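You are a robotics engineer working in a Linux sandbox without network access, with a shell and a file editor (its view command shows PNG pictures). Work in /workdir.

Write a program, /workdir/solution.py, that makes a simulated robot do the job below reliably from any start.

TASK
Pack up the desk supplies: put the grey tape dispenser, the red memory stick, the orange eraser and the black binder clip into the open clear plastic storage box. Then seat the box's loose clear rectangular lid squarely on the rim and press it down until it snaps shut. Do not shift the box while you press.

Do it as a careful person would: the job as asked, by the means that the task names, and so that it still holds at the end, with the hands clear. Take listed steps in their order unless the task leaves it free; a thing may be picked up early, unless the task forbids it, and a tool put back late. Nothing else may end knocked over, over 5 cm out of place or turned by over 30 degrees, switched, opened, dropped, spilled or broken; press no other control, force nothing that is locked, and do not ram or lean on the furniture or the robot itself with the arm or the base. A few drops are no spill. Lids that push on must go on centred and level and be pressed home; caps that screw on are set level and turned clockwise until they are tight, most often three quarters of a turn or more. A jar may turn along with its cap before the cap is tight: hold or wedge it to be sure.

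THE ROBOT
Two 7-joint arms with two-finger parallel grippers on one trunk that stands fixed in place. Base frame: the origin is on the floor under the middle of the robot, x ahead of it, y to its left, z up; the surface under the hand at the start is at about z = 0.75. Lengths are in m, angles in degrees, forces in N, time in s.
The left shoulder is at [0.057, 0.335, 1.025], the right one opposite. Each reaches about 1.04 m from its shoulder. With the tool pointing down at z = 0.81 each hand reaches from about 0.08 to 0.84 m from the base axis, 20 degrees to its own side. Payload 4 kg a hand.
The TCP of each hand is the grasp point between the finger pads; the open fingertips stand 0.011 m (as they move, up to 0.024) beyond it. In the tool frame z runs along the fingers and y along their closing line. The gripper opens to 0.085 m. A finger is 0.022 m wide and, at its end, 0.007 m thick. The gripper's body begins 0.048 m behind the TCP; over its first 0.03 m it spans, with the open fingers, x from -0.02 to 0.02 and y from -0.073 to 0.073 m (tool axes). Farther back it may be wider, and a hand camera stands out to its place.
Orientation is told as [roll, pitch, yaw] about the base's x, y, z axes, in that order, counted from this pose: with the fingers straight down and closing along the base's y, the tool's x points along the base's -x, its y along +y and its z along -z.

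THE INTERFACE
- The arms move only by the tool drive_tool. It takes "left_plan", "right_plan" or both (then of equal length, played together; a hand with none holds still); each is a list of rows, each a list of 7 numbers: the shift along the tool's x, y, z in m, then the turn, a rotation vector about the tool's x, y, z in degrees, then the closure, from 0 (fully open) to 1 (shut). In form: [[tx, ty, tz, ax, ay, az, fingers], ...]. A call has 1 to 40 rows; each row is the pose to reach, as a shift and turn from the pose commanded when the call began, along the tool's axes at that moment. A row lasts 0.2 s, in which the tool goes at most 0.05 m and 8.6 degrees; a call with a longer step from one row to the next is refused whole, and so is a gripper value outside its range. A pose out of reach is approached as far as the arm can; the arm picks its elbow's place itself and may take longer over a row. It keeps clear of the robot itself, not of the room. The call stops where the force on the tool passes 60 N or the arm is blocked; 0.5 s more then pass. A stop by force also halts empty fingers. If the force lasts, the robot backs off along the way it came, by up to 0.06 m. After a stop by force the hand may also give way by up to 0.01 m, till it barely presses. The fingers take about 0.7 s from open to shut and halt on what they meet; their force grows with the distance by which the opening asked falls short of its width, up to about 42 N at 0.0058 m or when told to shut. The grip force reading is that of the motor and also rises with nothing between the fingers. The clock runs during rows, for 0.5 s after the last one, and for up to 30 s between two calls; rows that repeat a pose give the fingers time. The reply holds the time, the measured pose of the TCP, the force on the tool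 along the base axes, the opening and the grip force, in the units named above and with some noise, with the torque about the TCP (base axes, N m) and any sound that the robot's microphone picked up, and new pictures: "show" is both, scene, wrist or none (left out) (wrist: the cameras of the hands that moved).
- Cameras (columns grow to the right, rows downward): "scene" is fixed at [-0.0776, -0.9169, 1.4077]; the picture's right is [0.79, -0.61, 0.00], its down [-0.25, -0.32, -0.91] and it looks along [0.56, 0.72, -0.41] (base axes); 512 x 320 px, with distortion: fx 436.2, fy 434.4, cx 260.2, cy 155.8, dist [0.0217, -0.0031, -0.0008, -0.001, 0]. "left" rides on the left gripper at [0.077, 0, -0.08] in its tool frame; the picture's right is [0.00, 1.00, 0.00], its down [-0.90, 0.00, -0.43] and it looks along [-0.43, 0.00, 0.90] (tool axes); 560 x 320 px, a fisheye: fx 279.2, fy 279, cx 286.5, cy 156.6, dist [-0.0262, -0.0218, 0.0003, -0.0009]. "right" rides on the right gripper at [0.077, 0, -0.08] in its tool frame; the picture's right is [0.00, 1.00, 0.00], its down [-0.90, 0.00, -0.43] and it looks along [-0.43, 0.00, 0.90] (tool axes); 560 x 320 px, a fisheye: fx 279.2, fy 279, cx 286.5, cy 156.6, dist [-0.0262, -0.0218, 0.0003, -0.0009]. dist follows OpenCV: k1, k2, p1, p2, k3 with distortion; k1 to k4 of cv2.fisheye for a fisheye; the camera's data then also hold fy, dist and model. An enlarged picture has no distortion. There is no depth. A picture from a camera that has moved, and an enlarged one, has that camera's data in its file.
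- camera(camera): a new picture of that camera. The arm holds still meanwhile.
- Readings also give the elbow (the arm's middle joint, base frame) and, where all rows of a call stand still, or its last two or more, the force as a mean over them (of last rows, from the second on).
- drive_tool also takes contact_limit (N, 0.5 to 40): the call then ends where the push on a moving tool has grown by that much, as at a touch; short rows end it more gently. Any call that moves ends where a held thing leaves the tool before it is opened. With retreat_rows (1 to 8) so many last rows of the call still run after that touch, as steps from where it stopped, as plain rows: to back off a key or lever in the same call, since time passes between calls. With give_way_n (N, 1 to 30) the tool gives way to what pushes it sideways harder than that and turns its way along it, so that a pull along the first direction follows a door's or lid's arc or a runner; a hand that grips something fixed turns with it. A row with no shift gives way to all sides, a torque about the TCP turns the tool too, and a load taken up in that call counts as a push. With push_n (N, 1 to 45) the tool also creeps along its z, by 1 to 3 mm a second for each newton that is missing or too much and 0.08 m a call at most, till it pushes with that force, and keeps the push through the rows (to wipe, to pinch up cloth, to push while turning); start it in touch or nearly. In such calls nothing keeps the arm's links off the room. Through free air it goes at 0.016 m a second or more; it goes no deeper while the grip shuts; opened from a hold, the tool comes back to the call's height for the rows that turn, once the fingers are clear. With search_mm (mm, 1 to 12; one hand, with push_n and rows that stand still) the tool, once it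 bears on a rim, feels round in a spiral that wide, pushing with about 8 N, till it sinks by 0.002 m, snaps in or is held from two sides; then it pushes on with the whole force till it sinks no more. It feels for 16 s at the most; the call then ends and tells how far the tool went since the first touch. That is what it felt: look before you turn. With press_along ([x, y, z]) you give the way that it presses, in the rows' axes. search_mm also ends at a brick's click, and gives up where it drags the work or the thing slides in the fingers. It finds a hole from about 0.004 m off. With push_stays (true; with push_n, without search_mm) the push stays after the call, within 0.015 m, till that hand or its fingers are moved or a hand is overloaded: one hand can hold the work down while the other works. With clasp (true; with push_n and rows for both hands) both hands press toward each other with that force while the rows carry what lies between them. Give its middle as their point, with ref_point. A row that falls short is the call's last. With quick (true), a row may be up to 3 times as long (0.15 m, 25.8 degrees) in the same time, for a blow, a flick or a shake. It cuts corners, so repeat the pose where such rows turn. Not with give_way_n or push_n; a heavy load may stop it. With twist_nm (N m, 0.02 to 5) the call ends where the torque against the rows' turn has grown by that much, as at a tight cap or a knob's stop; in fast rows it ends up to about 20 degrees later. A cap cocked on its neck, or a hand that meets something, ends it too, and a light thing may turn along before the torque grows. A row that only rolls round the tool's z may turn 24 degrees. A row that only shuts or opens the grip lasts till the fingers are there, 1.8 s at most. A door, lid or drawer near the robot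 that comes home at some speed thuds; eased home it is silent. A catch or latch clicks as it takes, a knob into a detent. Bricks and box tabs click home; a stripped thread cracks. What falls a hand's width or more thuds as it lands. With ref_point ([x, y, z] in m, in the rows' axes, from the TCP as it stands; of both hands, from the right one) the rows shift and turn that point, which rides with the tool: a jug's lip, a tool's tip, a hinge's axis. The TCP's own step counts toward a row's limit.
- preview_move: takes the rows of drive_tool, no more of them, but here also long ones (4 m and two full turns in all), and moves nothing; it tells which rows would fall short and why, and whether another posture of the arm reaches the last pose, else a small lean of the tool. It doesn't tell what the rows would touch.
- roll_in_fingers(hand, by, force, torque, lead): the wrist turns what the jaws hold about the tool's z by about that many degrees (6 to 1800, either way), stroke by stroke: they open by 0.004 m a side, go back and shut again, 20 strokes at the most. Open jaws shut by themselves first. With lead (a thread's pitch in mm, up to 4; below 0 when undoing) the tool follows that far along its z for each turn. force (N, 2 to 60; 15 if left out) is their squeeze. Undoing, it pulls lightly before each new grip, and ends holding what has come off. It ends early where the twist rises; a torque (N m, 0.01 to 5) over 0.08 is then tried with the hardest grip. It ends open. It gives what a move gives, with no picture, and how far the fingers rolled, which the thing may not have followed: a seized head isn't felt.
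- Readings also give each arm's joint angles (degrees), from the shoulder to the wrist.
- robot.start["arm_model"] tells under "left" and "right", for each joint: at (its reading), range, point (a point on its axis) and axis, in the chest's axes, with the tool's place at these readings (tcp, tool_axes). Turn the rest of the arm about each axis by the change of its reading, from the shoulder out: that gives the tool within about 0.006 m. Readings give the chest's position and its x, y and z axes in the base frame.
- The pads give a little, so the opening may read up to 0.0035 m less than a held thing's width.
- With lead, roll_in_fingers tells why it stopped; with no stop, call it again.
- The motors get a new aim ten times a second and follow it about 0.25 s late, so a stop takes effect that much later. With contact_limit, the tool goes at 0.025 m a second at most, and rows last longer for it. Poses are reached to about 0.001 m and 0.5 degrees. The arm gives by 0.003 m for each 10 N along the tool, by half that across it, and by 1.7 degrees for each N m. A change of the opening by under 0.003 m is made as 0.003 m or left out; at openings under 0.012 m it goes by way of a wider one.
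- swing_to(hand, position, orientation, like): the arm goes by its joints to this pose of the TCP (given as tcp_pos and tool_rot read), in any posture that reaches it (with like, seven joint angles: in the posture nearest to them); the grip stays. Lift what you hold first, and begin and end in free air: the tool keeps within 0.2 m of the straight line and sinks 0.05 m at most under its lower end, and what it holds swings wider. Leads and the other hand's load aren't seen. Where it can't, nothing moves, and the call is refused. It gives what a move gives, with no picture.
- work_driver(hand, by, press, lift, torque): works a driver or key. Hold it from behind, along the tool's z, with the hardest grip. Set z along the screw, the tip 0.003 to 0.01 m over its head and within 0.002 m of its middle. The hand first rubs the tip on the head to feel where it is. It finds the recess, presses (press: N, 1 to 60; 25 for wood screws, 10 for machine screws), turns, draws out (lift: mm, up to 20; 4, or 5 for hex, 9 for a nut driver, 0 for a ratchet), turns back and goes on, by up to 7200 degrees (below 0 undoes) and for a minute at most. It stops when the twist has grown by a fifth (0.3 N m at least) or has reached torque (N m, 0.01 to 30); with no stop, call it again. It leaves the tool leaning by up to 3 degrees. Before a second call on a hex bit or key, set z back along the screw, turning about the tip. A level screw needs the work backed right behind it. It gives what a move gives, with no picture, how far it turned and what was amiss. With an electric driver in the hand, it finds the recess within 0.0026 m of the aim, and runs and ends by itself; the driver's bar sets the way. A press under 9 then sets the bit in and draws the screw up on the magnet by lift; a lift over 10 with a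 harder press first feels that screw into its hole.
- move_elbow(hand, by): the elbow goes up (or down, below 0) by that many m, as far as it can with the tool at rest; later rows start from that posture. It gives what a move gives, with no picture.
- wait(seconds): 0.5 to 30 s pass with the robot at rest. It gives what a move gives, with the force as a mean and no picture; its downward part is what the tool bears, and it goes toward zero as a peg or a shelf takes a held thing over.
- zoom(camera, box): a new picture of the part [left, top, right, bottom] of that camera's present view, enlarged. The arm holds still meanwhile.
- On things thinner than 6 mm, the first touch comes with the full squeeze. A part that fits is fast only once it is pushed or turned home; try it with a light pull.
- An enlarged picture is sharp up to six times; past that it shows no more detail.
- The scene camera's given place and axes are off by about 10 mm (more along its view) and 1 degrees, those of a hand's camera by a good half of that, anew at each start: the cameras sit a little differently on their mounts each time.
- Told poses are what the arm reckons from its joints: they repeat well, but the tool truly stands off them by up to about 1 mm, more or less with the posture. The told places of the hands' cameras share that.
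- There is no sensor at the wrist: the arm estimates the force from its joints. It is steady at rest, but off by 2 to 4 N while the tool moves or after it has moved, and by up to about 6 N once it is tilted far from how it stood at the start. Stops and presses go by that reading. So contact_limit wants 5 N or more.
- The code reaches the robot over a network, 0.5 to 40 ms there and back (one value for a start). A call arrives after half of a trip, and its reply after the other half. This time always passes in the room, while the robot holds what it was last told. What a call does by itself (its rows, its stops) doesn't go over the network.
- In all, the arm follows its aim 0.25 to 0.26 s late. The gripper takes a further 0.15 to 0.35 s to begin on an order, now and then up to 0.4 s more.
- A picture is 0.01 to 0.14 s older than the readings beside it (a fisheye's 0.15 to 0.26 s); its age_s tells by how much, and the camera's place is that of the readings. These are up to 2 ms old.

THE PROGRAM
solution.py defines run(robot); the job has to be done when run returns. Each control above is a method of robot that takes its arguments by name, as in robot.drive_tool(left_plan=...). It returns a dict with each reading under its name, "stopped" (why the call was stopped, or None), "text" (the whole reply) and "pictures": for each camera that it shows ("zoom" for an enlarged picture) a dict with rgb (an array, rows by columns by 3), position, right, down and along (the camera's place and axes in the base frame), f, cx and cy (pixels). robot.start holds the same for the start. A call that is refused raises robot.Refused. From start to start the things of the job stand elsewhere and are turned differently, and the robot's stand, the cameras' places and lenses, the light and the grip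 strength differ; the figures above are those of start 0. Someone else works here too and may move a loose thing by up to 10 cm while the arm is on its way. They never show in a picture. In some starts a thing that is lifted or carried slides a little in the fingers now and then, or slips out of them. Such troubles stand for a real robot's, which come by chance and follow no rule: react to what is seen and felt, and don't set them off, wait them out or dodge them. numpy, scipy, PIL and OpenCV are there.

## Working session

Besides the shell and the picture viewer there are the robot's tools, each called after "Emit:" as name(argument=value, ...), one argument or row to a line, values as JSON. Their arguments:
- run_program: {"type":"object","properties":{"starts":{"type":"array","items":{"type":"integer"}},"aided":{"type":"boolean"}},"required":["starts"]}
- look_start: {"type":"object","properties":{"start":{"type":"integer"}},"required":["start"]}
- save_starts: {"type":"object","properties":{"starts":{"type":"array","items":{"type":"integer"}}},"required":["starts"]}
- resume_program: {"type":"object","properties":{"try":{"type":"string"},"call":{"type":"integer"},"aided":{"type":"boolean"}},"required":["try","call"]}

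Start 0 reads:
t: 0.0
left_tcp_pos: [0.4077, 0.2133, 1.1115]
left_tool_rot: [0.0, -0.1, 0.0]
left_ft_force: [0.0, 0.0, 0.0]
left_moment: [0.0, 0.0, 0.0]
left_width: 0.0851
left_grasp_force: 0.0
left_joint angles: [-30.2, 15.6, -63.9, 85.3, 14.0, 87.6, 146.6]
left_elbow: [0.1479, 0.3919, 1.432]
right_tcp_pos: [0.3648, -0.0914, 1.1497]
right_tool_rot: [0.0, 0.0, -0.1]
right_ft_force: [0.0, 0.0, 0.0]
right_moment: [0.0, 0.0, 0.0]
right_width: 0.0851
right_grasp_force: 0.1
right_joint angles: [37.2, 10.1, -0.8, 76.3, 0.1, 93.7, 141.9]
right_elbow: [0.1221, -0.29, 1.4391]
chest position: [0.0001, -0.0, 1.0249]
chest axes: [[1.0, -0.0002, 0.0], [0.0002, 1.0, 0.0], [0.0, 0.0, 1.0]]
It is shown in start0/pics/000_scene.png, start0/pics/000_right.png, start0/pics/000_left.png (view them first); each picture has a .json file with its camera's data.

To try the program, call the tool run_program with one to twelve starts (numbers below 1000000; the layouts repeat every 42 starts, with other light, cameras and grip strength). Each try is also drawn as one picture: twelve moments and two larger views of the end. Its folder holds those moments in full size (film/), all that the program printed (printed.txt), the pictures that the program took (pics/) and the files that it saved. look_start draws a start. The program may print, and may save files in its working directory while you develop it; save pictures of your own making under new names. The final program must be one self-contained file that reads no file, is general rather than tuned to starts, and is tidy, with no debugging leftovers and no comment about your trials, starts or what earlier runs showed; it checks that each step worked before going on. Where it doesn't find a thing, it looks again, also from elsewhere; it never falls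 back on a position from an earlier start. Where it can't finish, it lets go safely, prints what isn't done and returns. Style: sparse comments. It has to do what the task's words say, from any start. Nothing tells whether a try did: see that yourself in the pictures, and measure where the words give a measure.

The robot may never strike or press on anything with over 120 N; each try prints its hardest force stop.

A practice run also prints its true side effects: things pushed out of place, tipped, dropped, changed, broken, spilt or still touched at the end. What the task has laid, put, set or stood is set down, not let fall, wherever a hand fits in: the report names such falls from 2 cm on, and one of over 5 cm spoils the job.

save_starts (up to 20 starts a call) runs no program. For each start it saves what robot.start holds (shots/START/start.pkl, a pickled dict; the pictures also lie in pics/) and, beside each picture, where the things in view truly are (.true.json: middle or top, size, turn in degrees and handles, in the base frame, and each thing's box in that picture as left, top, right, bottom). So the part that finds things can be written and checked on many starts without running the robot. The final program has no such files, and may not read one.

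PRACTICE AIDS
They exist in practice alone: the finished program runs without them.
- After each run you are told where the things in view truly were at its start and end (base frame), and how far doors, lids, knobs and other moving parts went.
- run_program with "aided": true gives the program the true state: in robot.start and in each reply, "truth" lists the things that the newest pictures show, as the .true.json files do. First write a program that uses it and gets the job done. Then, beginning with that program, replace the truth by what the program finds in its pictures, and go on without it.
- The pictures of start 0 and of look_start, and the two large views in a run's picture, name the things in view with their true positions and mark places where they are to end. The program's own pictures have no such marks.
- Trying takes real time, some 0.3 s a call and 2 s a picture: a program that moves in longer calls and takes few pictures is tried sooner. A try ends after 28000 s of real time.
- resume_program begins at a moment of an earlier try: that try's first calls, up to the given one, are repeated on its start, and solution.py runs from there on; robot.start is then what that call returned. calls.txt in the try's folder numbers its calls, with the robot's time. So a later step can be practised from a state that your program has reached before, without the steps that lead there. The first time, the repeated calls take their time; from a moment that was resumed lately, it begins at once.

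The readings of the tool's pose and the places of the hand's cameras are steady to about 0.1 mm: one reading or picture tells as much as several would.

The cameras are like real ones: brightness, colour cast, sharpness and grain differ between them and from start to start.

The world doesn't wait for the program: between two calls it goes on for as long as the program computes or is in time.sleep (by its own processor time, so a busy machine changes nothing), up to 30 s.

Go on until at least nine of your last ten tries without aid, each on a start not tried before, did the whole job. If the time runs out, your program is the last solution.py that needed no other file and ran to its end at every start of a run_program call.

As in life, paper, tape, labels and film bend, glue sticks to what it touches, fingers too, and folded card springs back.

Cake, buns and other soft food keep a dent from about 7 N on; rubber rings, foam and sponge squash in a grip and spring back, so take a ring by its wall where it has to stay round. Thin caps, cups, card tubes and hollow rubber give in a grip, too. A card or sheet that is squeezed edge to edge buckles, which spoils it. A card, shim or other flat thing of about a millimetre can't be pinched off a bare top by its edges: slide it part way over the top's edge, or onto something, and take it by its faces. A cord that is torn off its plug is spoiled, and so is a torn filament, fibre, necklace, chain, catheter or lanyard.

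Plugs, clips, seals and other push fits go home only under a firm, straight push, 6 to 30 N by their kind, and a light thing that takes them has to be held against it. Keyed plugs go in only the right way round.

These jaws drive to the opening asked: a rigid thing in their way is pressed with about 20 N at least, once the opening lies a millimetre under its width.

```bash
cd /workdir; ls -laR . | head -50; cat start0/pics/*.json; python3 -c "import sys, numpy, scipy, cv2, PIL; print(sys.version, numpy.__version__, scipy.__version__, cv2.__version__, PIL.__version__)"; nproc; free -g
```

```text
.:
total 16
drwxr-xr-x  4 agent agent 4096 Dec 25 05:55 .
drwxr-xr-x 22 root  root  4096 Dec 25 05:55 ..
drwxr-xr-x  2 agent agent 4096 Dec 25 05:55 pics
drwxr-xr-x  3 agent agent 4096 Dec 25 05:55 start0

./pics:
total 8
drwxr-xr-x 2 agent agent 4096 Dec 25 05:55 .
drwxr-xr-x 4 agent agent 4096 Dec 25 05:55 ..

./start0:
total 12
drwxr-xr-x 3 agent agent 4096 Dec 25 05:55 .
drwxr-xr-x 4 agent agent 4096 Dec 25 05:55 ..
drwxr-xr-x 2 agent agent 4096 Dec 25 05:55 pics

./start0/pics:
total 728
drwxr-xr-x 2 agent agent   4096 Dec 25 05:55 .
drwxr-xr-x 3 agent agent   4096 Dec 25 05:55 ..
-rw-r--r-- 1 agent agent    274 Jan  1  1970 000_left.json
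-rw-r--r-- 1 agent agent 276721 Jan  1  1970 000_left.png
-rw-r--r-- 1 agent agent    274 Jan  1  1970 000_right.json
-rw-r--r-- 1 agent agent 228698 Jan  1  1970 000_right.png
-rw-r--r-- 1 agent agent    276 Jan  1  1970 000_scene.json
-rw-r--r-- 1 agent agent 213054 Jan  1  1970 000_scene.png
{"position": [0.3302, 0.2129, 1.1909], "right": [-0.002, 1.0, -0.0013], "down": [0.9022, 0.0024, 0.4314], "along": [0.4314, -0.0003, -0.9022], "f": 279.2, "cx": 286.5, "cy": 156.6, "fy": 279.0, "dist": [-0.0262, -0.0218, 0.0003, -0.0009], "model": "fisheye", "age_s": 0.216}{"position": [0.2876, -0.0913, 1.2292], "right": [0.0002, 1.0, 0.0002], "down": [0.9033, -0.0003, 0.4291], "along": [0.4291, 0.0001, -0.9033], "f": 279.2, "cx": 286.5, "cy": 156.6, "fy": 279.0, "dist": [-0.0262, -0.0218, 0.0003, -0.0009], "model": "fisheye", "age_s": 0.189}{"position": [-0.0776, -0.9169, 1.4077], "right": [0.7901, -0.613, 0.0], "down": [-0.2493, -0.3213, -0.9136], "along": [0.56, 0.7218, -0.4067], "f": 436.2, "cx": 260.2, "cy": 155.8, "fy": 434.4, "dist": [0.0217, -0.0031, -0.0008, -0.001, 0], "model": "radial", "age_s": 0.083}3.13.15 (main, Aug  5 2026, 12:25:43) [GCC 15.3.0] 2.3.5 1.16.1 4.12.0 12.3.0
2
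               total        used        free      shared  buff/cache   available
Mem:               3           0           3           0           0           3
Swap:              0           0           0
```

View /workdir/start0/pics/000_scene.png

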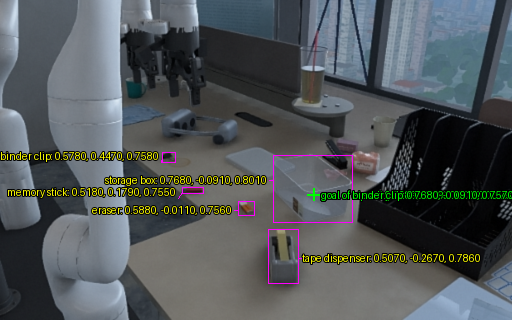

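View /workdir/start0/pics/000_right.png

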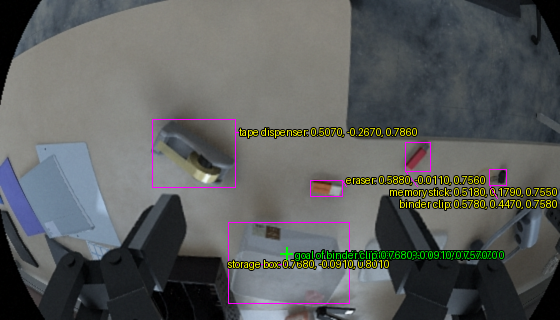

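View /workdir/start0/pics/000_left.png

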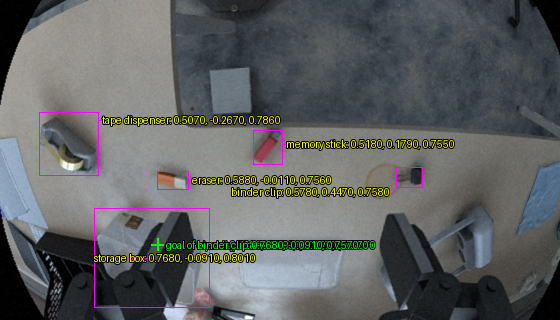

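Emit:
save_starts(
  starts=[0,1,2,3,4,5,6,7,8,9,10,11,12,13,14,15,16,17,18,19],
)

```text
shots/0: start.pkl, pics/000_scene.true.json, pics/000_right.true.json, pics/000_left.true.json
shots/1: start.pkl, pics/000_scene.true.json, pics/000_right.true.json, pics/000_left.true.json
shots/2: start.pkl, pics/000_scene.true.json, pics/000_right.true.json, pics/000_left.true.json
shots/3: start.pkl, pics/000_scene.true.json, pics/000_right.true.json, pics/000_left.true.json
shots/4: start.pkl, pics/000_scene.true.json, pics/000_right.true.json, pics/000_left.true.json
shots/5: start.pkl, pics/000_scene.true.json, pics/000_right.true.json, pics/000_left.true.json
shots/6: start.pkl, pics/000_scene.true.json, pics/000_right.true.json, pics/000_left.true.json
shots/7: start.pkl, pics/000_scene.true.json, pics/000_right.true.json, pics/000_left.true.json
shots/8: start.pkl, pics/000_scene.true.json, pics/000_right.true.json, pics/000_left.true.json
shots/9: start.pkl, pics/000_scene.true.json, pics/000_right.true.json, pics/000_left.true.json
shots/10: start.pkl, pics/000_scene.true.json, pics/000_right.true.json, pics/000_left.true.json
shots/11: start.pkl, pics/000_scene.true.json, pics/000_right.true.json, pics/000_left.true.json
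shots/12: start.pkl, pics/000_scene.true.json, pics/000_right.true.json, pics/000_left.true.json
shots/13: start.pkl, pics/000_scene.true.json, pics/000_right.true.json, pics/000_left.true.json
shots/14: start.pkl, pics/000_scene.true.json, pics/000_right.true.json, pics/000_left.true.json
shots/15: start.pkl, pics/000_scene.true.json, pics/000_right.true.json, pics/000_left.true.json
shots/16: start.pkl, pics/000_scene.true.json, pics/000_right.true.json, pics/000_left.true.json
shots/17: start.pkl, pics/000_scene.true.json, pics/000_right.true.json, pics/000_left.true.json
shots/18: start.pkl, pics/000_scene.true.json, pics/000_right.true.json, pics/000_left.true.json
shots/19: start.pkl, pics/000_scene.true.json, pics/000_right.true.json, pics/000_left.true.json
```

Emit:
look_start(
  start=1,
)

```text
t: 0.0
left_tcp_pos: [0.4359, 0.1467, 1.1444]
left_tool_rot: [0.0, 0.0, 0.0]
left_ft_force: [0.0, 0.0, 0.0]
left_moment: [0.0, 0.0, 0.0]
left_width: 0.0853
left_grasp_force: 0.0
left_joint angles: [3.0, 17.3, -33.6, 70.8, 9.5, 94.6, 145.4]
left_elbow: [0.182, 0.3301, 1.428]
right_tcp_pos: [0.4152, -0.1982, 1.1224]
right_tool_rot: [0.0, 0.0, 0.0]
right_ft_force: [0.0, 0.0, 0.0]
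right_moment: [0.0, 0.0, 0.0]
right_width: 0.0853
right_grasp_force: 0.0
right_joint angles: [-19.2, 14.4, -51.9, 81.5, 11.3, 89.4, 148.1]
right_elbow: [0.1519, -0.37, 1.4341]
chest position: [-0.0, -0.0002, 1.0246]
chest axes: [[1.0, 0.0, 0.0], [0.0, 1.0, 0.0], [0.0, 0.0, 1.0]]
pictures: runs/002_start1/pics/000_scene.png, runs/002_start1/pics/000_right.png, runs/002_start1/pics/000_left.png
```

```bash
cd /workdir; cat shots/0/pics/*.true.json; echo; python3 -c "
import pickle
d=pickle.load(open('shots/0/start.pkl','rb'))
for k,v in d.items():
    if k=='pictures':
        for c,p in v.items():
            print(c,{a:(b if a!='rgb' else b.shape) for a,b in p.items()})
    else: print(k,':',v)
"
```

```text
{"time_s": 0.0, "things": [{"name": "tape dispenser", "centre": [0.507, -0.267, 0.786], "size": [0.15, 0.058, 0.072], "yaw": 55.0, "tilt": 0, "foot_top_z": [0.75, 0.822], "box": [39, 112, 98, 175]}, {"name": "storage box", "centre": [0.768, -0.091, 0.801], "size": [0.228, 0.154, 0.102], "yaw": -104.0, "tilt": 0, "foot_top_z": [0.75, 0.852], "box": [94, 208, 209, 307]}, {"name": "memory stick", "centre": [0.518, 0.179, 0.755], "size": [0.065, 0.019, 0.011], "yaw": 144.0, "tilt": 0, "foot_top_z": [0.75, 0.761], "box": [253, 130, 282, 164]}, {"name": "eraser", "centre": [0.588, -0.011, 0.756], "size": [0.062, 0.022, 0.012], "yaw": 78.0, "tilt": 0, "foot_top_z": [0.75, 0.762], "box": [157, 171, 188, 189]}, {"name": "binder clip", "centre": [0.578, 0.447, 0.758], "size": [0.032, 0.053, 0.017], "yaw": -168.0, "tilt": 0, "foot_top_z": [0.75, 0.767], "box": [396, 167, 422, 187]}]}{"time_s": 0.0, "things": [{"name": "tape dispenser", "centre": [0.507, -0.267, 0.786], "size": [0.15, 0.058, 0.072], "yaw": 55.0, "tilt": 0, "foot_top_z": [0.75, 0.822], "box": [152, 119, 235, 187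]}, {"name": "storage box", "centre": [0.768, -0.091, 0.801], "size": [0.228, 0.154, 0.102], "yaw": -104.0, "tilt": 0, "foot_top_z": [0.75, 0.852], "box": [228, 222, 349, 303]}, {"name": "memory stick", "centre": [0.518, 0.179, 0.755], "size": [0.065, 0.019, 0.011], "yaw": 144.0, "tilt": 0, "foot_top_z": [0.75, 0.761], "box": [405, 142, 430, 171]}, {"name": "eraser", "centre": [0.588, -0.011, 0.756], "size": [0.062, 0.022, 0.012], "yaw": 78.0, "tilt": 0, "foot_top_z": [0.75, 0.762], "box": [310, 180, 342, 196]}, {"name": "binder clip", "centre": [0.578, 0.447, 0.758], "size": [0.032, 0.053, 0.017], "yaw": -168.0, "tilt": 0, "foot_top_z": [0.75, 0.767], "box": [489, 169, 506, 185]}]}{"time_s": 0.0, "things": [{"name": "tape dispenser", "centre": [0.507, -0.267, 0.786], "size": [0.15, 0.058, 0.072], "yaw": 55.0, "tilt": 0, "foot_top_z": [0.75, 0.822], "box": [268, 229, 298, 283]}, {"name": "storage box", "centre": [0.768, -0.091, 0.801], "size": [0.228, 0.154, 0.102], "yaw": -104.0, "tilt": 0, "foot_top_z": [0.75, 0.852], "box": [273, 155, 352, 222]}, {"name": "memory stick", "centre": [0.518, 0.179, 0.755], "size": [0.065, 0.019, 0.011], "yaw": 144.0, "tilt": 0, "foot_top_z": [0.75, 0.761], "box": [182, 187, 203, 193]}, {"name": "eraser", "centre": [0.588, -0.011, 0.756], "size": [0.062, 0.022, 0.012], "yaw": 78.0, "tilt": 0, "foot_top_z": [0.75, 0.762], "box": [238, 201, 254, 215]}, {"name": "binder clip", "centre": [0.578, 0.447, 0.758], "size": [0.032, 0.053, 0.017], "yaw": -168.0, "tilt": 0, "foot_top_z": [0.75, 0.767], "box": [162, 152, 175, 162]}]}
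stopped : None
text : t: 0.0
left_tcp_pos: [0.4077, 0.2133, 1.1115]
left_tool_rot: [0.0, -0.1, 0.0]
left_ft_force: [0.0, 0.0, 0.0]
left_moment: [0.0, 0.0, 0.0]
left_width: 0.0851
left_grasp_force: 0.0
left_joint angles: [-30.2, 15.6, -63.9, 85.3, 14.0, 87.6, 146.6]
left_elbow: [0.1479, 0.3919, 1.432]
right_tcp_pos: [0.3648, -0.0914, 1.1497]
right_tool_rot: [0.0, 0.0, -0.1]
right_ft_force: [0.0, 0.0, 0.0]
right_moment: [0.0, 0.0, 0.0]
right_width: 0.0851
right_grasp_force: 0.1
right_joint angles: [37.2, 10.1, -0.8, 76.3, 0.1, 93.7, 141.9]
right_elbow: [0.1221, -0.29, 1.4391]
chest position: [0.0001, -0.0, 1.0249]
chest axes: [[1.0, -0.0002, 0.0], [0.0002, 1.0, 0.0], [0.0, 0.0, 1.0]]
t : 0.0
left_tcp_pos : [0.4077, 0.2133, 1.1115]
left_tool_rot : [0.0, -0.1, 0.0]
left_ft_force : [0.0, 0.0, 0.0]
left_moment : [0.0, 0.0, 0.0]
left_width : 0.0851
left_grasp_force : 0.0
left_joint angles : [-30.2, 15.6, -63.9, 85.3, 14.0, 87.6, 146.6]
left_elbow : [0.1479, 0.3919, 1.432]
right_tcp_pos : [0.3648, -0.0914, 1.1497]
right_tool_rot : [0.0, 0.0, -0.1]
right_ft_force : [0.0, 0.0, 0.0]
right_moment : [0.0, 0.0, 0.0]
right_width : 0.0851
right_grasp_force : 0.1
right_joint angles : [37.2, 10.1, -0.8, 76.3, 0.1, 93.7, 141.9]
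right_elbow : [0.1221, -0.29, 1.4391]
chest position : [0.0001, -0.0, 1.0249]
chest axes : [[1.0, -0.0002, 0.0], [0.0002, 1.0, 0.0], [0.0, 0.0, 1.0]]
scene {'position': array([-0.0776, -0.9169,  1.4077]), 'right': array([ 0.7901, -0.613 ,  0.    ]), 'down': array([-0.2493, -0.3213, -0.9136]), 'along': array([ 0.56  ,  0.7218, -0.4067]), 'f': 436.2, 'cx': 260.2, 'cy': 155.8, 'fy': 434.4, 'dist': array([ 0.0217, -0.0031, -0.0008, -0.001 ,  0.    ]), 'model': 'radial', 'age_s': 0.083, 'rgb': (320, 512, 3)}
right {'position': array([ 0.2876, -0.0913,  1.2292]), 'right': array([2.e-04, 1.e+00, 2.e-04]), 'down': array([ 9.033e-01, -3.000e-04,  4.291e-01]), 'along': array([ 4.291e-01,  1.000e-04, -9.033e-01]), 'f': 279.2, 'cx': 286.5, 'cy': 156.6, 'fy': 279.0, 'dist': array([-0.0262, -0.0218,  0.0003, -0.0009]), 'model': 'fisheye', 'age_s': 0.189, 'rgb': (320, 560, 3)}
left {'position': array([0.3302, 0.2129, 1.1909]), 'right': array([-0.002 ,  1.    , -0.0013]), 'down': array([0.9022, 0.0024, 0.4314]), 'along': array([ 4.314e-01, -3.000e-04, -9.022e-01]), 'f': 279.2, 'cx': 286.5, 'cy': 156.6, 'fy': 279.0, 'dist': array([-0.0262, -0.0218,  0.0003, -0.0009]), 'model': 'fisheye', 'age_s': 0.216, 'rgb': (320, 560, 3)}
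arm_model : {'left': {'at': [-30.2, 15.56, -63.89, 85.31, 14.0, 87.64, 146.6], 'range': [[-175.0, 175.0], [-126.0, 126.0], [-175.0, 175.0], [2.0, 145.0], [-175.0, 175.0], [-117.0, 117.0], [-175.0, 175.0]], 'point': [[0.06, 0.33, -0.1284], [0.0573, 0.3346, 0.0], [0.1029, 0.3686, 0.2027], [0.1483, 0.3917, 0.4069], [0.3189, 0.2719, 0.4003], [0.4071, 0.2136, 0.3962], [0.4074, 0.2133, 0.2287]], 'axis': [[0.0, 0.0, -1.0], [-0.5031, 0.8642, 0.0], [0.2319, 0.135, 0.9633], [0.5262, 0.8155, -0.2409], [0.8344, -0.5498, -0.0389], [0.5503, 0.835, 0.0008], [0.0023, -0.0006, -1.0]], 'slides': [False, False, False, False, False, False, False], 'tcp': [0.4078, 0.2132, 0.0867], 'tool_axes': [[-1.0, -0.0003, -0.0023], [-0.0003, 1.0, -0.0006], [0.0023, -0.0006, -1.0]]}, 'right': {'at': [37.22, 10.07, -0.78, 76.28, 0.1, 93.65, 141.9], 'range': [[-175.0, 175.0], [-126.0, 126.0], [-175.0, 175.0], [2.0, 145.0], [-175.0, 175.0], [-117.0, 117.0], [-175.0, 175.0]], 'point': [[0.06, -0.33, -0.1284], [0.0633, -0.3343, 0.0], [0.0964, -0.3171, 0.2071], [0.1218, -0.2898, 0.4143], [0.2818, -0.1568, 0.4276], [0.365, -0.0916, 0.4344], [0.3648, -0.0914, 0.2669]], 'axis': [[0.0, 0.0, 1.0], [-0.6048, 0.7963, 0.0], [-0.1392, -0.1057, -0.9846], [-0.6155, 0.7881, 0.0024], [-0.7866, -0.6142, -0.0638], [-0.6154, 0.7882, 0.0007], [0.0004, -0.0006, 1.0]], 'slides': [False, False, False, False, False, False, False], 'tcp': [0.3648, -0.0913, 0.1249], 'tool_axes': [[-1.0, 0.002, 0.0004], [0.002, 1.0, 0.0006], [-0.0004, 0.0006, -1.0]]}}
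```

Emit:
save_starts(
  starts=[20,21,22,23,24,25,26,27,28,29],
)

```text
shots/20: start.pkl, pics/000_scene.true.json, pics/000_right.true.json, pics/000_left.true.json
shots/21: start.pkl, pics/000_scene.true.json, pics/000_right.true.json, pics/000_left.true.json
shots/22: start.pkl, pics/000_scene.true.json, pics/000_right.true.json, pics/000_left.true.json
shots/23: start.pkl, pics/000_scene.true.json, pics/000_right.true.json, pics/000_left.true.json
shots/24: start.pkl, pics/000_scene.true.json, pics/000_right.true.json, pics/000_left.true.json
shots/25: start.pkl, pics/000_scene.true.json, pics/000_right.true.json, pics/000_left.true.json
shots/26: start.pkl, pics/000_scene.true.json, pics/000_right.true.json, pics/000_left.true.json
shots/27: start.pkl, pics/000_scene.true.json, pics/000_right.true.json, pics/000_left.true.json
shots/28: start.pkl, pics/000_scene.true.json, pics/000_right.true.json, pics/000_left.true.json
shots/29: start.pkl, pics/000_scene.true.json, pics/000_right.true.json, pics/000_left.true.json
```

```bash
cd /workdir; mkdir -p dev viz; cat > dev/summ.py <<'E'
import json,glob,pickle
for s in range(30):
    T={}
    for f in glob.glob(f'shots/{s}/pics/*.true.json'):
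        for t in json.load(open(f))['things']: T[t['name']]=t
    d=pickle.load(open(f'shots/{s}/start.pkl','rb'))
    print(s,d['left_tcp_pos'],d['right_tcp_pos'],d['chest position'],d['pictures']['scene']['position'])
    for k in sorted(T):
        t=T[k]; print('   ',k,t['centre'],t['size'],t['yaw'],t['tilt'],t['foot_top_z'],{a:b for a,b in t.items() if a not in('name','centre','size','yaw','tilt','foot_top_z','box')})
E
python3 dev/summ.py
cat > dev/mont.py <<'E'
import sys,cv2,numpy as np
for g in range(0,30,5):
    rows=[]
    for s in range(g,g+5):
        ims=[cv2.imread(f'shots/{s}/pics/000_{c}.png') for c in('scene','right','left')]
        r=np.hstack(ims); cv2.putText(r,str(s),(5,25),0,1,(0,255,255),2); rows.append(r)
    cv2.imwrite(f'viz/m{g}.png',np.vstack(rows))
E
python3 dev/mont.py
```

```text
0 [0.4077, 0.2133, 1.1115] [0.3648, -0.0914, 1.1497] [0.0001, -0.0, 1.0249] [-0.0776 -0.9169  1.4077]
    binder clip [0.578, 0.447, 0.758] [0.032, 0.053, 0.017] -168.0 0 [0.75, 0.767] {}
    eraser [0.588, -0.011, 0.756] [0.062, 0.022, 0.012] 78.0 0 [0.75, 0.762] {}
    memory stick [0.518, 0.179, 0.755] [0.065, 0.019, 0.011] 144.0 0 [0.75, 0.761] {}
    storage box [0.768, -0.091, 0.801] [0.228, 0.154, 0.102] -104.0 0 [0.75, 0.852] {}
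    tape dispenser [0.507, -0.267, 0.786] [0.15, 0.058, 0.072] 55.0 0 [0.75, 0.822] {}
1 [0.4359, 0.1467, 1.1444] [0.4152, -0.1982, 1.1224] [-0.0, -0.0002, 1.0246] [ 1.3981 -0.2401  1.3061]
    binder clip [0.732, 0.126, 0.758] [0.032, 0.053, 0.017] 146.0 0 [0.75, 0.767] {}
    eraser [0.727, -0.288, 0.756] [0.062, 0.022, 0.012] 173.0 0 [0.75, 0.762] {}
    memory stick [0.698, 0.229, 0.755] [0.065, 0.019, 0.011] -164.0 0 [0.75, 0.761] {}
    storage box [0.756, -0.127, 0.801] [0.228, 0.154, 0.102] 5.0 0 [0.75, 0.852] {}
    tape dispenser [0.558, -0.388, 0.786] [0.15, 0.058, 0.072] -157.0 0 [0.75, 0.822] {}
2 [0.411, 0.2056, 1.1623] [0.331, -0.5503, 1.1571] [-0.0001, -0.0, 1.0248] [1.2857 0.5242 1.3305]
    binder clip [0.692, 0.224, 0.758] [0.032, 0.053, 0.017] -100.0 0 [0.75, 0.767] {}
    eraser [0.639, 0.012, 0.756] [0.062, 0.022, 0.012] 41.0 0 [0.75, 0.762] {}
    memory stick [0.61, 0.209, 0.755] [0.065, 0.019, 0.011] 132.0 0 [0.75, 0.761] {}
    storage box [0.839, -0.005, 0.801] [0.228, 0.154, 0.102] 53.0 0 [0.75, 0.852] {}
    tape dispenser [0.628, -0.258, 0.786] [0.15, 0.058, 0.072] 171.0 0 [0.75, 0.822] {}
3 [0.4342, 0.153, 1.0877] [0.4371, -0.1427, 1.0798] [0.0, -0.0001, 1.0248] [ 0.9693 -0.7547  1.0899]
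    binder clip [0.516, 0.122, 0.758] [0.032, 0.053, 0.017] -150.0 0 [0.75, 0.767] {}
    eraser [0.72, -0.302, 0.756] [0.062, 0.022, 0.012] 84.0 0 [0.75, 0.762] {}
    memory stick [0.589, 0.339, 0.755] [0.065, 0.019, 0.011] -53.0 0 [0.75, 0.761] {}
    storage box [0.771, -0.091, 0.801] [0.228, 0.154, 0.102] 103.0 0 [0.75, 0.852] {}
    tape dispenser [0.573, -0.162, 0.786] [0.15, 0.058, 0.072] 123.0 0 [0.75, 0.822] {}
4 [0.4094, 0.209, 1.1257] [0.4343, -0.1519, 1.105] [0.0001, -0.0, 1.0249] [0.7333 0.7498 1.1264]
    binder clip [0.595, 0.231, 0.758] [0.032, 0.053, 0.017] 125.0 0 [0.75, 0.767] {}
    eraser [0.556, -0.078, 0.756] [0.062, 0.022, 0.012] 114.0 0 [0.75, 0.762] {}
    memory stick [0.618, 0.122, 0.755] [0.065, 0.019, 0.011] 2.0 0 [0.75, 0.761] {}
    storage box [0.79, -0.05, 0.801] [0.228, 0.154, 0.102] 41.0 0 [0.75, 0.852] {}
    tape dispenser [0.686, -0.383, 0.786] [0.15, 0.058, 0.072] -35.0 0 [0.75, 0.822] {}
5 [0.415, 0.1983, 1.1286] [0.3226, -0.556, 1.102] [-0.0001, 0.0, 1.0248] [0.5171 0.8219 1.2294]
    binder clip [0.64, 0.13, 0.758] [0.032, 0.053, 0.017] -137.0 0 [0.75, 0.767] {}
    eraser [0.529, 0.002, 0.756] [0.062, 0.022, 0.012] 63.0 0 [0.75, 0.762] {}
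    memory stick [0.576, 0.313, 0.755] [0.065, 0.019, 0.011] 50.0 0 [0.75, 0.761] {}
    storage box [0.721, -0.039, 0.801] [0.228, 0.154, 0.102] 148.0 0 [0.75, 0.852] {}
    tape dispenser [0.699, -0.257, 0.786] [0.15, 0.058, 0.072] 128.0 0 [0.75, 0.822] {}
6 [0.4067, 0.2145, 1.133] [0.4234, -0.1811, 1.0927] [0.0001, 0.0001, 1.0249] [ 1.0155 -0.7618  1.3445]
    binder clip [0.567, 0.488, 0.758] [0.032, 0.053, 0.017] 109.0 0 [0.75, 0.767] {}
    eraser [0.58, -0.21, 0.756] [0.062, 0.022, 0.012] 157.0 0 [0.75, 0.762] {}
    memory stick [0.511, 0.344, 0.755] [0.065, 0.019, 0.011] 20.0 0 [0.75, 0.761] {}
    storage box [0.757, -0.032, 0.801] [0.228, 0.154, 0.102] 144.0 0 [0.75, 0.852] {}
    tape dispenser [0.64, -0.411, 0.786] [0.15, 0.058, 0.072] -169.0 0 [0.75, 0.822] {}
7 [0.3684, 0.0755, 1.1325] [0.4045, -0.2188, 1.1378] [-0.0001, 0.0001, 1.0248] [0.645  0.7522 1.2831]
    binder clip [0.712, 0.061, 0.758] [0.032, 0.053, 0.017] 2.0 0 [0.75, 0.767] {}
    eraser [0.7, -0.399, 0.756] [0.062, 0.022, 0.012] -84.0 0 [0.75, 0.762] {}
    memory stick [0.605, 0.283, 0.755] [0.065, 0.019, 0.011] -27.0 0 [0.75, 0.761] {}
    storage box [0.73, -0.109, 0.801] [0.228, 0.154, 0.102] -23.0 0 [0.75, 0.852] {}
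    tape dispenser [0.569, -0.347, 0.786] [0.15, 0.058, 0.072] 122.0 0 [0.75, 0.822] {}
8 [0.4334, 0.1536, 1.0759] [0.3573, -0.1144, 1.1615] [0.0002, -0.0001, 1.0249] [ 0.1862 -0.7464  1.2859]
    binder clip [0.558, 0.179, 0.758] [0.032, 0.053, 0.017] -3.0 0 [0.75, 0.767] {}
    eraser [0.651, -0.04, 0.756] [0.062, 0.022, 0.012] -168.0 0 [0.75, 0.762] {}
    memory stick [0.539, 0.275, 0.755] [0.065, 0.019, 0.011] -128.0 0 [0.75, 0.761] {}
    storage box [0.833, -0.086, 0.801] [0.228, 0.154, 0.102] 86.0 0 [0.75, 0.852] {}
    tape dispenser [0.542, -0.356, 0.786] [0.15, 0.058, 0.072] -161.0 0 [0.75, 0.822] {}
9 [0.4081, 0.2113, 1.1452] [0.4289, -0.1664, 1.1184] [0.0, 0.0002, 1.0248] [1.1748 0.5857 1.3237]
    binder clip [0.738, 0.314, 0.758] [0.032, 0.053, 0.017] -144.0 0 [0.75, 0.767] {}
    eraser [0.632, -0.113, 0.756] [0.062, 0.022, 0.012] 123.0 0 [0.75, 0.762] {}
    memory stick [0.594, 0.182, 0.755] [0.065, 0.019, 0.011] -155.0 0 [0.75, 0.761] {}
    storage box [0.83, -0.099, 0.801] [0.228, 0.154, 0.102] -156.0 0 [0.75, 0.852] {}
    tape dispenser [0.691, -0.446, 0.786] [0.15, 0.058, 0.072] 31.0 0 [0.75, 0.822] {}
10 [0.4364, 0.1451, 1.134] [0.4212, -0.1861, 1.1054] [0.0001, -0.0001, 1.0247] [ 0.8667 -0.8656  1.3385]
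    binder clip [0.661, 0.361, 0.758] [0.032, 0.053, 0.017] 94.0 0 [0.75, 0.767] {}
    eraser [0.798, -0.257, 0.756] [0.062, 0.022, 0.012] 178.0 0 [0.75, 0.762] {}
    memory stick [0.581, 0.094, 0.755] [0.065, 0.019, 0.011] -101.0 0 [0.75, 0.761] {}
    storage box [0.82, -0.133, 0.801] [0.228, 0.154, 0.102] -2.0 0 [0.75, 0.852] {}
    tape dispenser [0.601, -0.413, 0.786] [0.15, 0.058, 0.072] -111.0 0 [0.75, 0.822] {}
11 [0.4073, 0.2131, 1.161] [0.3088, -0.5726, 1.0735] [-0.0001, 0.0, 1.0247] [0.7532 0.7926 1.3443]
    binder clip [0.695, 0.333, 0.758] [0.032, 0.053, 0.017] -138.0 0 [0.75, 0.767] {}
    eraser [0.492, -0.152, 0.756] [0.062, 0.022, 0.012] -103.0 0 [0.75, 0.762] {}
    memory stick [0.533, 0.178, 0.755] [0.065, 0.019, 0.011] -106.0 0 [0.75, 0.761] {}
    storage box [0.793, -0.102, 0.801] [0.228, 0.154, 0.102] -165.0 0 [0.75, 0.852] {}
    tape dispenser [0.698, -0.345, 0.786] [0.15, 0.058, 0.072] 20.0 0 [0.75, 0.822] {}
12 [0.432, 0.1587, 1.0663] [0.4348, -0.1497, 1.0726] [0.0, -0.0, 1.0248] [ 0.8182 -0.7785  1.1659]
    binder clip [0.678, 0.326, 0.758] [0.032, 0.053, 0.017] 48.0 0 [0.75, 0.767] {}
    eraser [0.643, -0.227, 0.756] [0.062, 0.022, 0.012] -172.0 0 [0.75, 0.762] {}
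    memory stick [0.548, 0.213, 0.755] [0.065, 0.019, 0.011] -144.0 0 [0.75, 0.761] {}
    storage box [0.761, -0.063, 0.801] [0.228, 0.154, 0.102] 27.0 0 [0.75, 0.852] {}
    tape dispenser [0.492, -0.242, 0.786] [0.15, 0.058, 0.072] 48.0 0 [0.75, 0.822] {}
13 [0.4096, 0.2103, 1.0918] [0.4364, -0.1448, 1.0945] [0.0001, 0.0001, 1.0247] [ 0.6872 -0.7301  1.29  ]
    binder clip [0.653, 0.177, 0.758] [0.032, 0.053, 0.017] 107.0 0 [0.75, 0.767] {}
    eraser [0.594, 0.037, 0.756] [0.062, 0.022, 0.012] -16.0 0 [0.75, 0.762] {}
    memory stick [0.702, 0.354, 0.755] [0.065, 0.019, 0.011] 108.0 0 [0.75, 0.761] {}
    storage box [0.748, -0.036, 0.801] [0.228, 0.154, 0.102] 93.0 0 [0.75, 0.852] {}
    tape dispenser [0.497, -0.207, 0.786] [0.15, 0.058, 0.072] -74.0 0 [0.75, 0.822] {}
14 [0.3564, 0.1206, 1.1465] [0.4515, -0.3022, 1.0845] [-0.0001, -0.0, 1.0249] [0.989  0.5271 1.3109]
    binder clip [0.53, 0.159, 0.758] [0.032, 0.053, 0.017] -105.0 0 [0.75, 0.767] {}
    eraser [0.572, -0.223, 0.756] [0.062, 0.022, 0.012] 113.0 0 [0.75, 0.762] {}
    memory stick [0.698, 0.136, 0.755] [0.065, 0.019, 0.011] -120.0 0 [0.75, 0.761] {}
    storage box [0.768, -0.08, 0.801] [0.228, 0.154, 0.102] -2.0 0 [0.75, 0.852] {}
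    tape dispenser [0.543, -0.511, 0.786] [0.15, 0.058, 0.072] -40.0 0 [0.75, 0.822] {}
15 [0.4214, 0.1842, 1.1442] [0.4185, -0.1898, 1.1563] [-0.0001, 0.0002, 1.0247] [ 0.6985 -0.9954  1.1626]
    binder clip [0.648, 0.378, 0.758] [0.032, 0.053, 0.017] 2.0 0 [0.75, 0.767] {}
    eraser [0.61, -0.23, 0.756] [0.062, 0.022, 0.012] -55.0 0 [0.75, 0.762] {}
    memory stick [0.599, 0.226, 0.755] [0.065, 0.019, 0.011] 178.0 0 [0.75, 0.761] {}
    storage box [0.84, -0.139, 0.801] [0.228, 0.154, 0.102] -112.0 0 [0.75, 0.852] {}
    tape dispenser [0.602, -0.472, 0.786] [0.15, 0.058, 0.072] 145.0 0 [0.75, 0.822] {}
16 [0.3677, 0.0832, 1.1449] [0.4099, -0.2104, 1.1579] [0.0002, 0.0001, 1.0248] [-0.0333 -0.7526  1.1001]
    binder clip [0.594, 0.033, 0.758] [0.032, 0.053, 0.017] 153.0 0 [0.75, 0.767] {}
    eraser [0.518, -0.226, 0.756] [0.062, 0.022, 0.012] -102.0 0 [0.75, 0.762] {}
    memory stick [0.676, 0.222, 0.755] [0.065, 0.019, 0.011] 164.0 0 [0.75, 0.761] {}
    storage box [0.653, -0.137, 0.801] [0.228, 0.154, 0.102] 87.0 0 [0.75, 0.852] {}
    tape dispenser [0.688, -0.396, 0.786] [0.15, 0.058, 0.072] 109.0 0 [0.75, 0.822] {}
17 [0.4046, 0.2182, 1.1638] [0.4246, -0.1757, 1.1557] [0.0001, 0.0002, 1.0246] [ 1.2237 -0.4532  1.2926]
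    binder clip [0.634, 0.378, 0.758] [0.032, 0.053, 0.017] 15.0 0 [0.75, 0.767] {}
    eraser [0.571, -0.185, 0.756] [0.062, 0.022, 0.012] -148.0 0 [0.75, 0.762] {}
    memory stick [0.607, 0.205, 0.755] [0.065, 0.019, 0.011] 14.0 0 [0.75, 0.761] {}
    storage box [0.573, 0.017, 0.801] [0.228, 0.154, 0.102] -9.0 0 [0.75, 0.852] {}
    tape dispenser [0.498, -0.324, 0.786] [0.15, 0.058, 0.072] -38.0 0 [0.75, 0.822] {}
18 [0.4324, 0.1563, 1.1155] [0.4109, -0.207, 1.1474] [-0.0001, -0.0, 1.0248] [ 0.1051 -0.7939  1.3001]
    binder clip [0.532, 0.165, 0.758] [0.032, 0.053, 0.017] 6.0 0 [0.75, 0.767] {}
    eraser [0.514, -0.119, 0.756] [0.062, 0.022, 0.012] -62.0 0 [0.75, 0.762] {}
    memory stick [0.557, 0.28, 0.755] [0.065, 0.019, 0.011] 128.0 0 [0.75, 0.761] {}
    storage box [0.738, -0.055, 0.801] [0.228, 0.154, 0.102] 155.0 0 [0.75, 0.852] {}
    tape dispenser [0.517, -0.436, 0.786] [0.15, 0.058, 0.072] 131.0 0 [0.75, 0.822] {}
19 [0.4063, 0.2167, 1.1394] [0.4405, -0.132, 1.0875] [0.0001, -0.0, 1.0248] [ 0.923  -0.8084  1.3233]
    binder clip [0.559, 0.436, 0.758] [0.032, 0.053, 0.017] -44.0 0 [0.75, 0.767] {}
    eraser [0.505, -0.062, 0.756] [0.062, 0.022, 0.012] 41.0 0 [0.75, 0.762] {}
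    memory stick [0.559, 0.313, 0.755] [0.065, 0.019, 0.011] -133.0 0 [0.75, 0.761] {}
    storage box [0.801, -0.068, 0.801] [0.228, 0.154, 0.102] 130.0 0 [0.75, 0.852] {}
    tape dispenser [0.701, -0.395, 0.786] [0.15, 0.058, 0.072] 19.0 0 [0.75, 0.822] {}
20 [0.3958, 0.2345, 1.1184] [0.4451, -0.1151, 1.0794] [-0.0003, -0.0, 1.0249] [ 1.4316 -0.02    1.1298]
    binder clip [0.575, 0.313, 0.758] [0.032, 0.053, 0.017] -72.0 0 [0.75, 0.767] {}
    eraser [0.564, -0.133, 0.756] [0.062, 0.022, 0.012] -128.0 0 [0.75, 0.762] {}
    memory stick [0.517, 0.24, 0.755] [0.065, 0.019, 0.011] -85.0 0 [0.75, 0.761] {}
    storage box [0.752, 0.008, 0.801] [0.228, 0.154, 0.102] 2.0 0 [0.75, 0.852] {}
    tape dispenser [0.557, -0.336, 0.786] [0.15, 0.058, 0.072] -30.0 0 [0.75, 0.822] {}
21 [0.3501, 0.1364, 1.1643] [0.4194, -0.1874, 1.1259] [0.0, -0.0003, 1.0249] [1.449  0.1586 1.1459]
    binder clip [0.522, 0.379, 0.758] [0.032, 0.053, 0.017] -127.0 0 [0.75, 0.767] {}
    eraser [0.558, -0.221, 0.756] [0.062, 0.022, 0.012] -102.0 0 [0.75, 0.762] {}
    memory stick [0.603, 0.085, 0.755] [0.065, 0.019, 0.011] -19.0 0 [0.75, 0.761] {}
    storage box [0.588, -0.091, 0.801] [0.228, 0.154, 0.102] -3.0 0 [0.75, 0.852] {}
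    tape dispenser [0.633, -0.425, 0.786] [0.15, 0.058, 0.072] -9.0 0 [0.75, 0.822] {}
22 [0.4276, 0.1683, 1.0877] [0.418, -0.1917, 1.1203] [0.0, 0.0001, 1.0249] [ 0.0183 -0.6582  1.2256]
    binder clip [0.672, 0.202, 0.758] [0.032, 0.053, 0.017] -102.0 0 [0.75, 0.767] {}
    eraser [0.758, -0.228, 0.756] [0.062, 0.022, 0.012] -150.0 0 [0.75, 0.762] {}
    memory stick [0.549, 0.062, 0.755] [0.065, 0.019, 0.011] 32.0 0 [0.75, 0.761] {}
    storage box [0.785, -0.089, 0.801] [0.228, 0.154, 0.102] -174.0 0 [0.75, 0.852] {}
    tape dispenser [0.515, -0.36, 0.786] [0.15, 0.058, 0.072] 70.0 0 [0.75, 0.822] {}
23 [0.4365, 0.1453, 1.1171] [0.4117, -0.2047, 1.1501] [-0.0, -0.0001, 1.0246] [ 0.0806 -0.7743  1.295 ]
    binder clip [0.618, 0.177, 0.758] [0.032, 0.053, 0.017] 125.0 0 [0.75, 0.767] {}
    eraser [0.525, -0.244, 0.756] [0.062, 0.022, 0.012] -65.0 0 [0.75, 0.762] {}
    memory stick [0.554, 0.32, 0.755] [0.065, 0.019, 0.011] 101.0 0 [0.75, 0.761] {}
    storage box [0.671, -0.053, 0.801] [0.228, 0.154, 0.102] 69.0 0 [0.75, 0.852] {}
    tape dispenser [0.664, -0.442, 0.786] [0.15, 0.058, 0.072] -179.0 0 [0.75, 0.822] {}
24 [0.3998, 0.227, 1.144] [0.4347, -0.1485, 1.1251] [0.0, 0.0001, 1.0249] [ 1.1027 -0.5895  1.2868]
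    binder clip [0.554, 0.419, 0.758] [0.032, 0.053, 0.017] 15.0 0 [0.75, 0.767] {}
    eraser [0.538, -0.018, 0.756] [0.062, 0.022, 0.012] 88.0 0 [0.75, 0.762] {}
    memory stick [0.697, 0.226, 0.755] [0.065, 0.019, 0.011] 77.0 0 [0.75, 0.761] {}
    storage box [0.775, -0.09, 0.801] [0.228, 0.154, 0.102] 172.0 0 [0.75, 0.852] {}
    tape dispenser [0.657, -0.293, 0.786] [0.15, 0.058, 0.072] -168.0 0 [0.75, 0.822] {}
25 [0.4211, 0.1848, 1.1183] [0.4076, -0.2139, 1.1083] [-0.0001, 0.0, 1.025] [0.9095 0.6802 1.2998]
    binder clip [0.568, 0.276, 0.758] [0.032, 0.053, 0.017] 137.0 0 [0.75, 0.767] {}
    eraser [0.574, -0.203, 0.756] [0.062, 0.022, 0.012] 1.0 0 [0.75, 0.762] {}
    memory stick [0.754, 0.157, 0.755] [0.065, 0.019, 0.011] 90.0 0 [0.75, 0.761] {}
    storage box [0.779, -0.031, 0.801] [0.228, 0.154, 0.102] -22.0 0 [0.75, 0.852] {}
    tape dispenser [0.612, -0.324, 0.786] [0.15, 0.058, 0.072] -23.0 0 [0.75, 0.822] {}
26 [0.4173, 0.1941, 1.1025] [0.4325, -0.1558, 1.0738] [-0.0, 0.0001, 1.0247] [ 0.5639 -0.8673  1.1107]
    binder clip [0.658, 0.332, 0.758] [0.032, 0.053, 0.017] 111.0 0 [0.75, 0.767] {}
    eraser [0.719, -0.249, 0.756] [0.062, 0.022, 0.012] 69.0 0 [0.75, 0.762] {}
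    memory stick [0.529, 0.385, 0.755] [0.065, 0.019, 0.011] -16.0 0 [0.75, 0.761] {}
    storage box [0.731, 0.005, 0.801] [0.228, 0.154, 0.102] 91.0 0 [0.75, 0.852] {}
    tape dispenser [0.541, -0.343, 0.786] [0.15, 0.058, 0.072] -174.0 0 [0.75, 0.822] {}
27 [0.4826, 0.2498, 1.0762] [0.4222, -0.182, 1.1006] [-0.0001, 0.0, 1.0247] [ 0.8953 -0.7682  1.1223]
    binder clip [0.57, 0.407, 0.758] [0.032, 0.053, 0.017] -79.0 0 [0.75, 0.767] {}
    eraser [0.525, -0.245, 0.756] [0.062, 0.022, 0.012] 88.0 0 [0.75, 0.762] {}
    memory stick [0.511, 0.202, 0.755] [0.065, 0.019, 0.011] 144.0 0 [0.75, 0.761] {}
    storage box [0.807, -0.024, 0.801] [0.228, 0.154, 0.102] 102.0 0 [0.75, 0.852] {}
    tape dispenser [0.692, -0.273, 0.786] [0.15, 0.058, 0.072] 124.0 0 [0.75, 0.822] {}
28 [0.4511, 0.0862, 1.072] [0.446, -0.3106, 1.0916] [-0.0001, -0.0, 1.0247] [0.8427 0.6092 1.2837]
    binder clip [0.547, 0.126, 0.758] [0.032, 0.053, 0.017] -50.0 0 [0.75, 0.767] {}
    eraser [0.559, -0.344, 0.756] [0.062, 0.022, 0.012] -102.0 0 [0.75, 0.762] {}
    memory stick [0.623, 0.105, 0.755] [0.065, 0.019, 0.011] -71.0 0 [0.75, 0.761] {}
    storage box [0.711, -0.122, 0.801] [0.228, 0.154, 0.102] -158.0 0 [0.75, 0.852] {}
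    tape dispenser [0.547, -0.467, 0.786] [0.15, 0.058, 0.072] 127.0 0 [0.75, 0.822] {}
29 [0.4859, 0.2436, 1.0732] [0.4275, -0.1697, 1.0952] [-0.0, -0.0, 1.0248] [ 0.1696 -1.0185  1.4206]
    binder clip [0.557, 0.345, 0.758] [0.032, 0.053, 0.017] -42.0 0 [0.75, 0.767] {}
    eraser [0.631, -0.186, 0.756] [0.062, 0.022, 0.012] 73.0 0 [0.75, 0.762] {}
    memory stick [0.561, 0.136, 0.755] [0.065, 0.019, 0.011] -70.0 0 [0.75, 0.761] {}
    storage box [0.79, -0.07, 0.801] [0.228, 0.154, 0.102] -175.0 0 [0.75, 0.852] {}
    tape dispenser [0.652, -0.303, 0.786] [0.15, 0.058, 0.072] 20.0 0 [0.75, 0.822] {}
```

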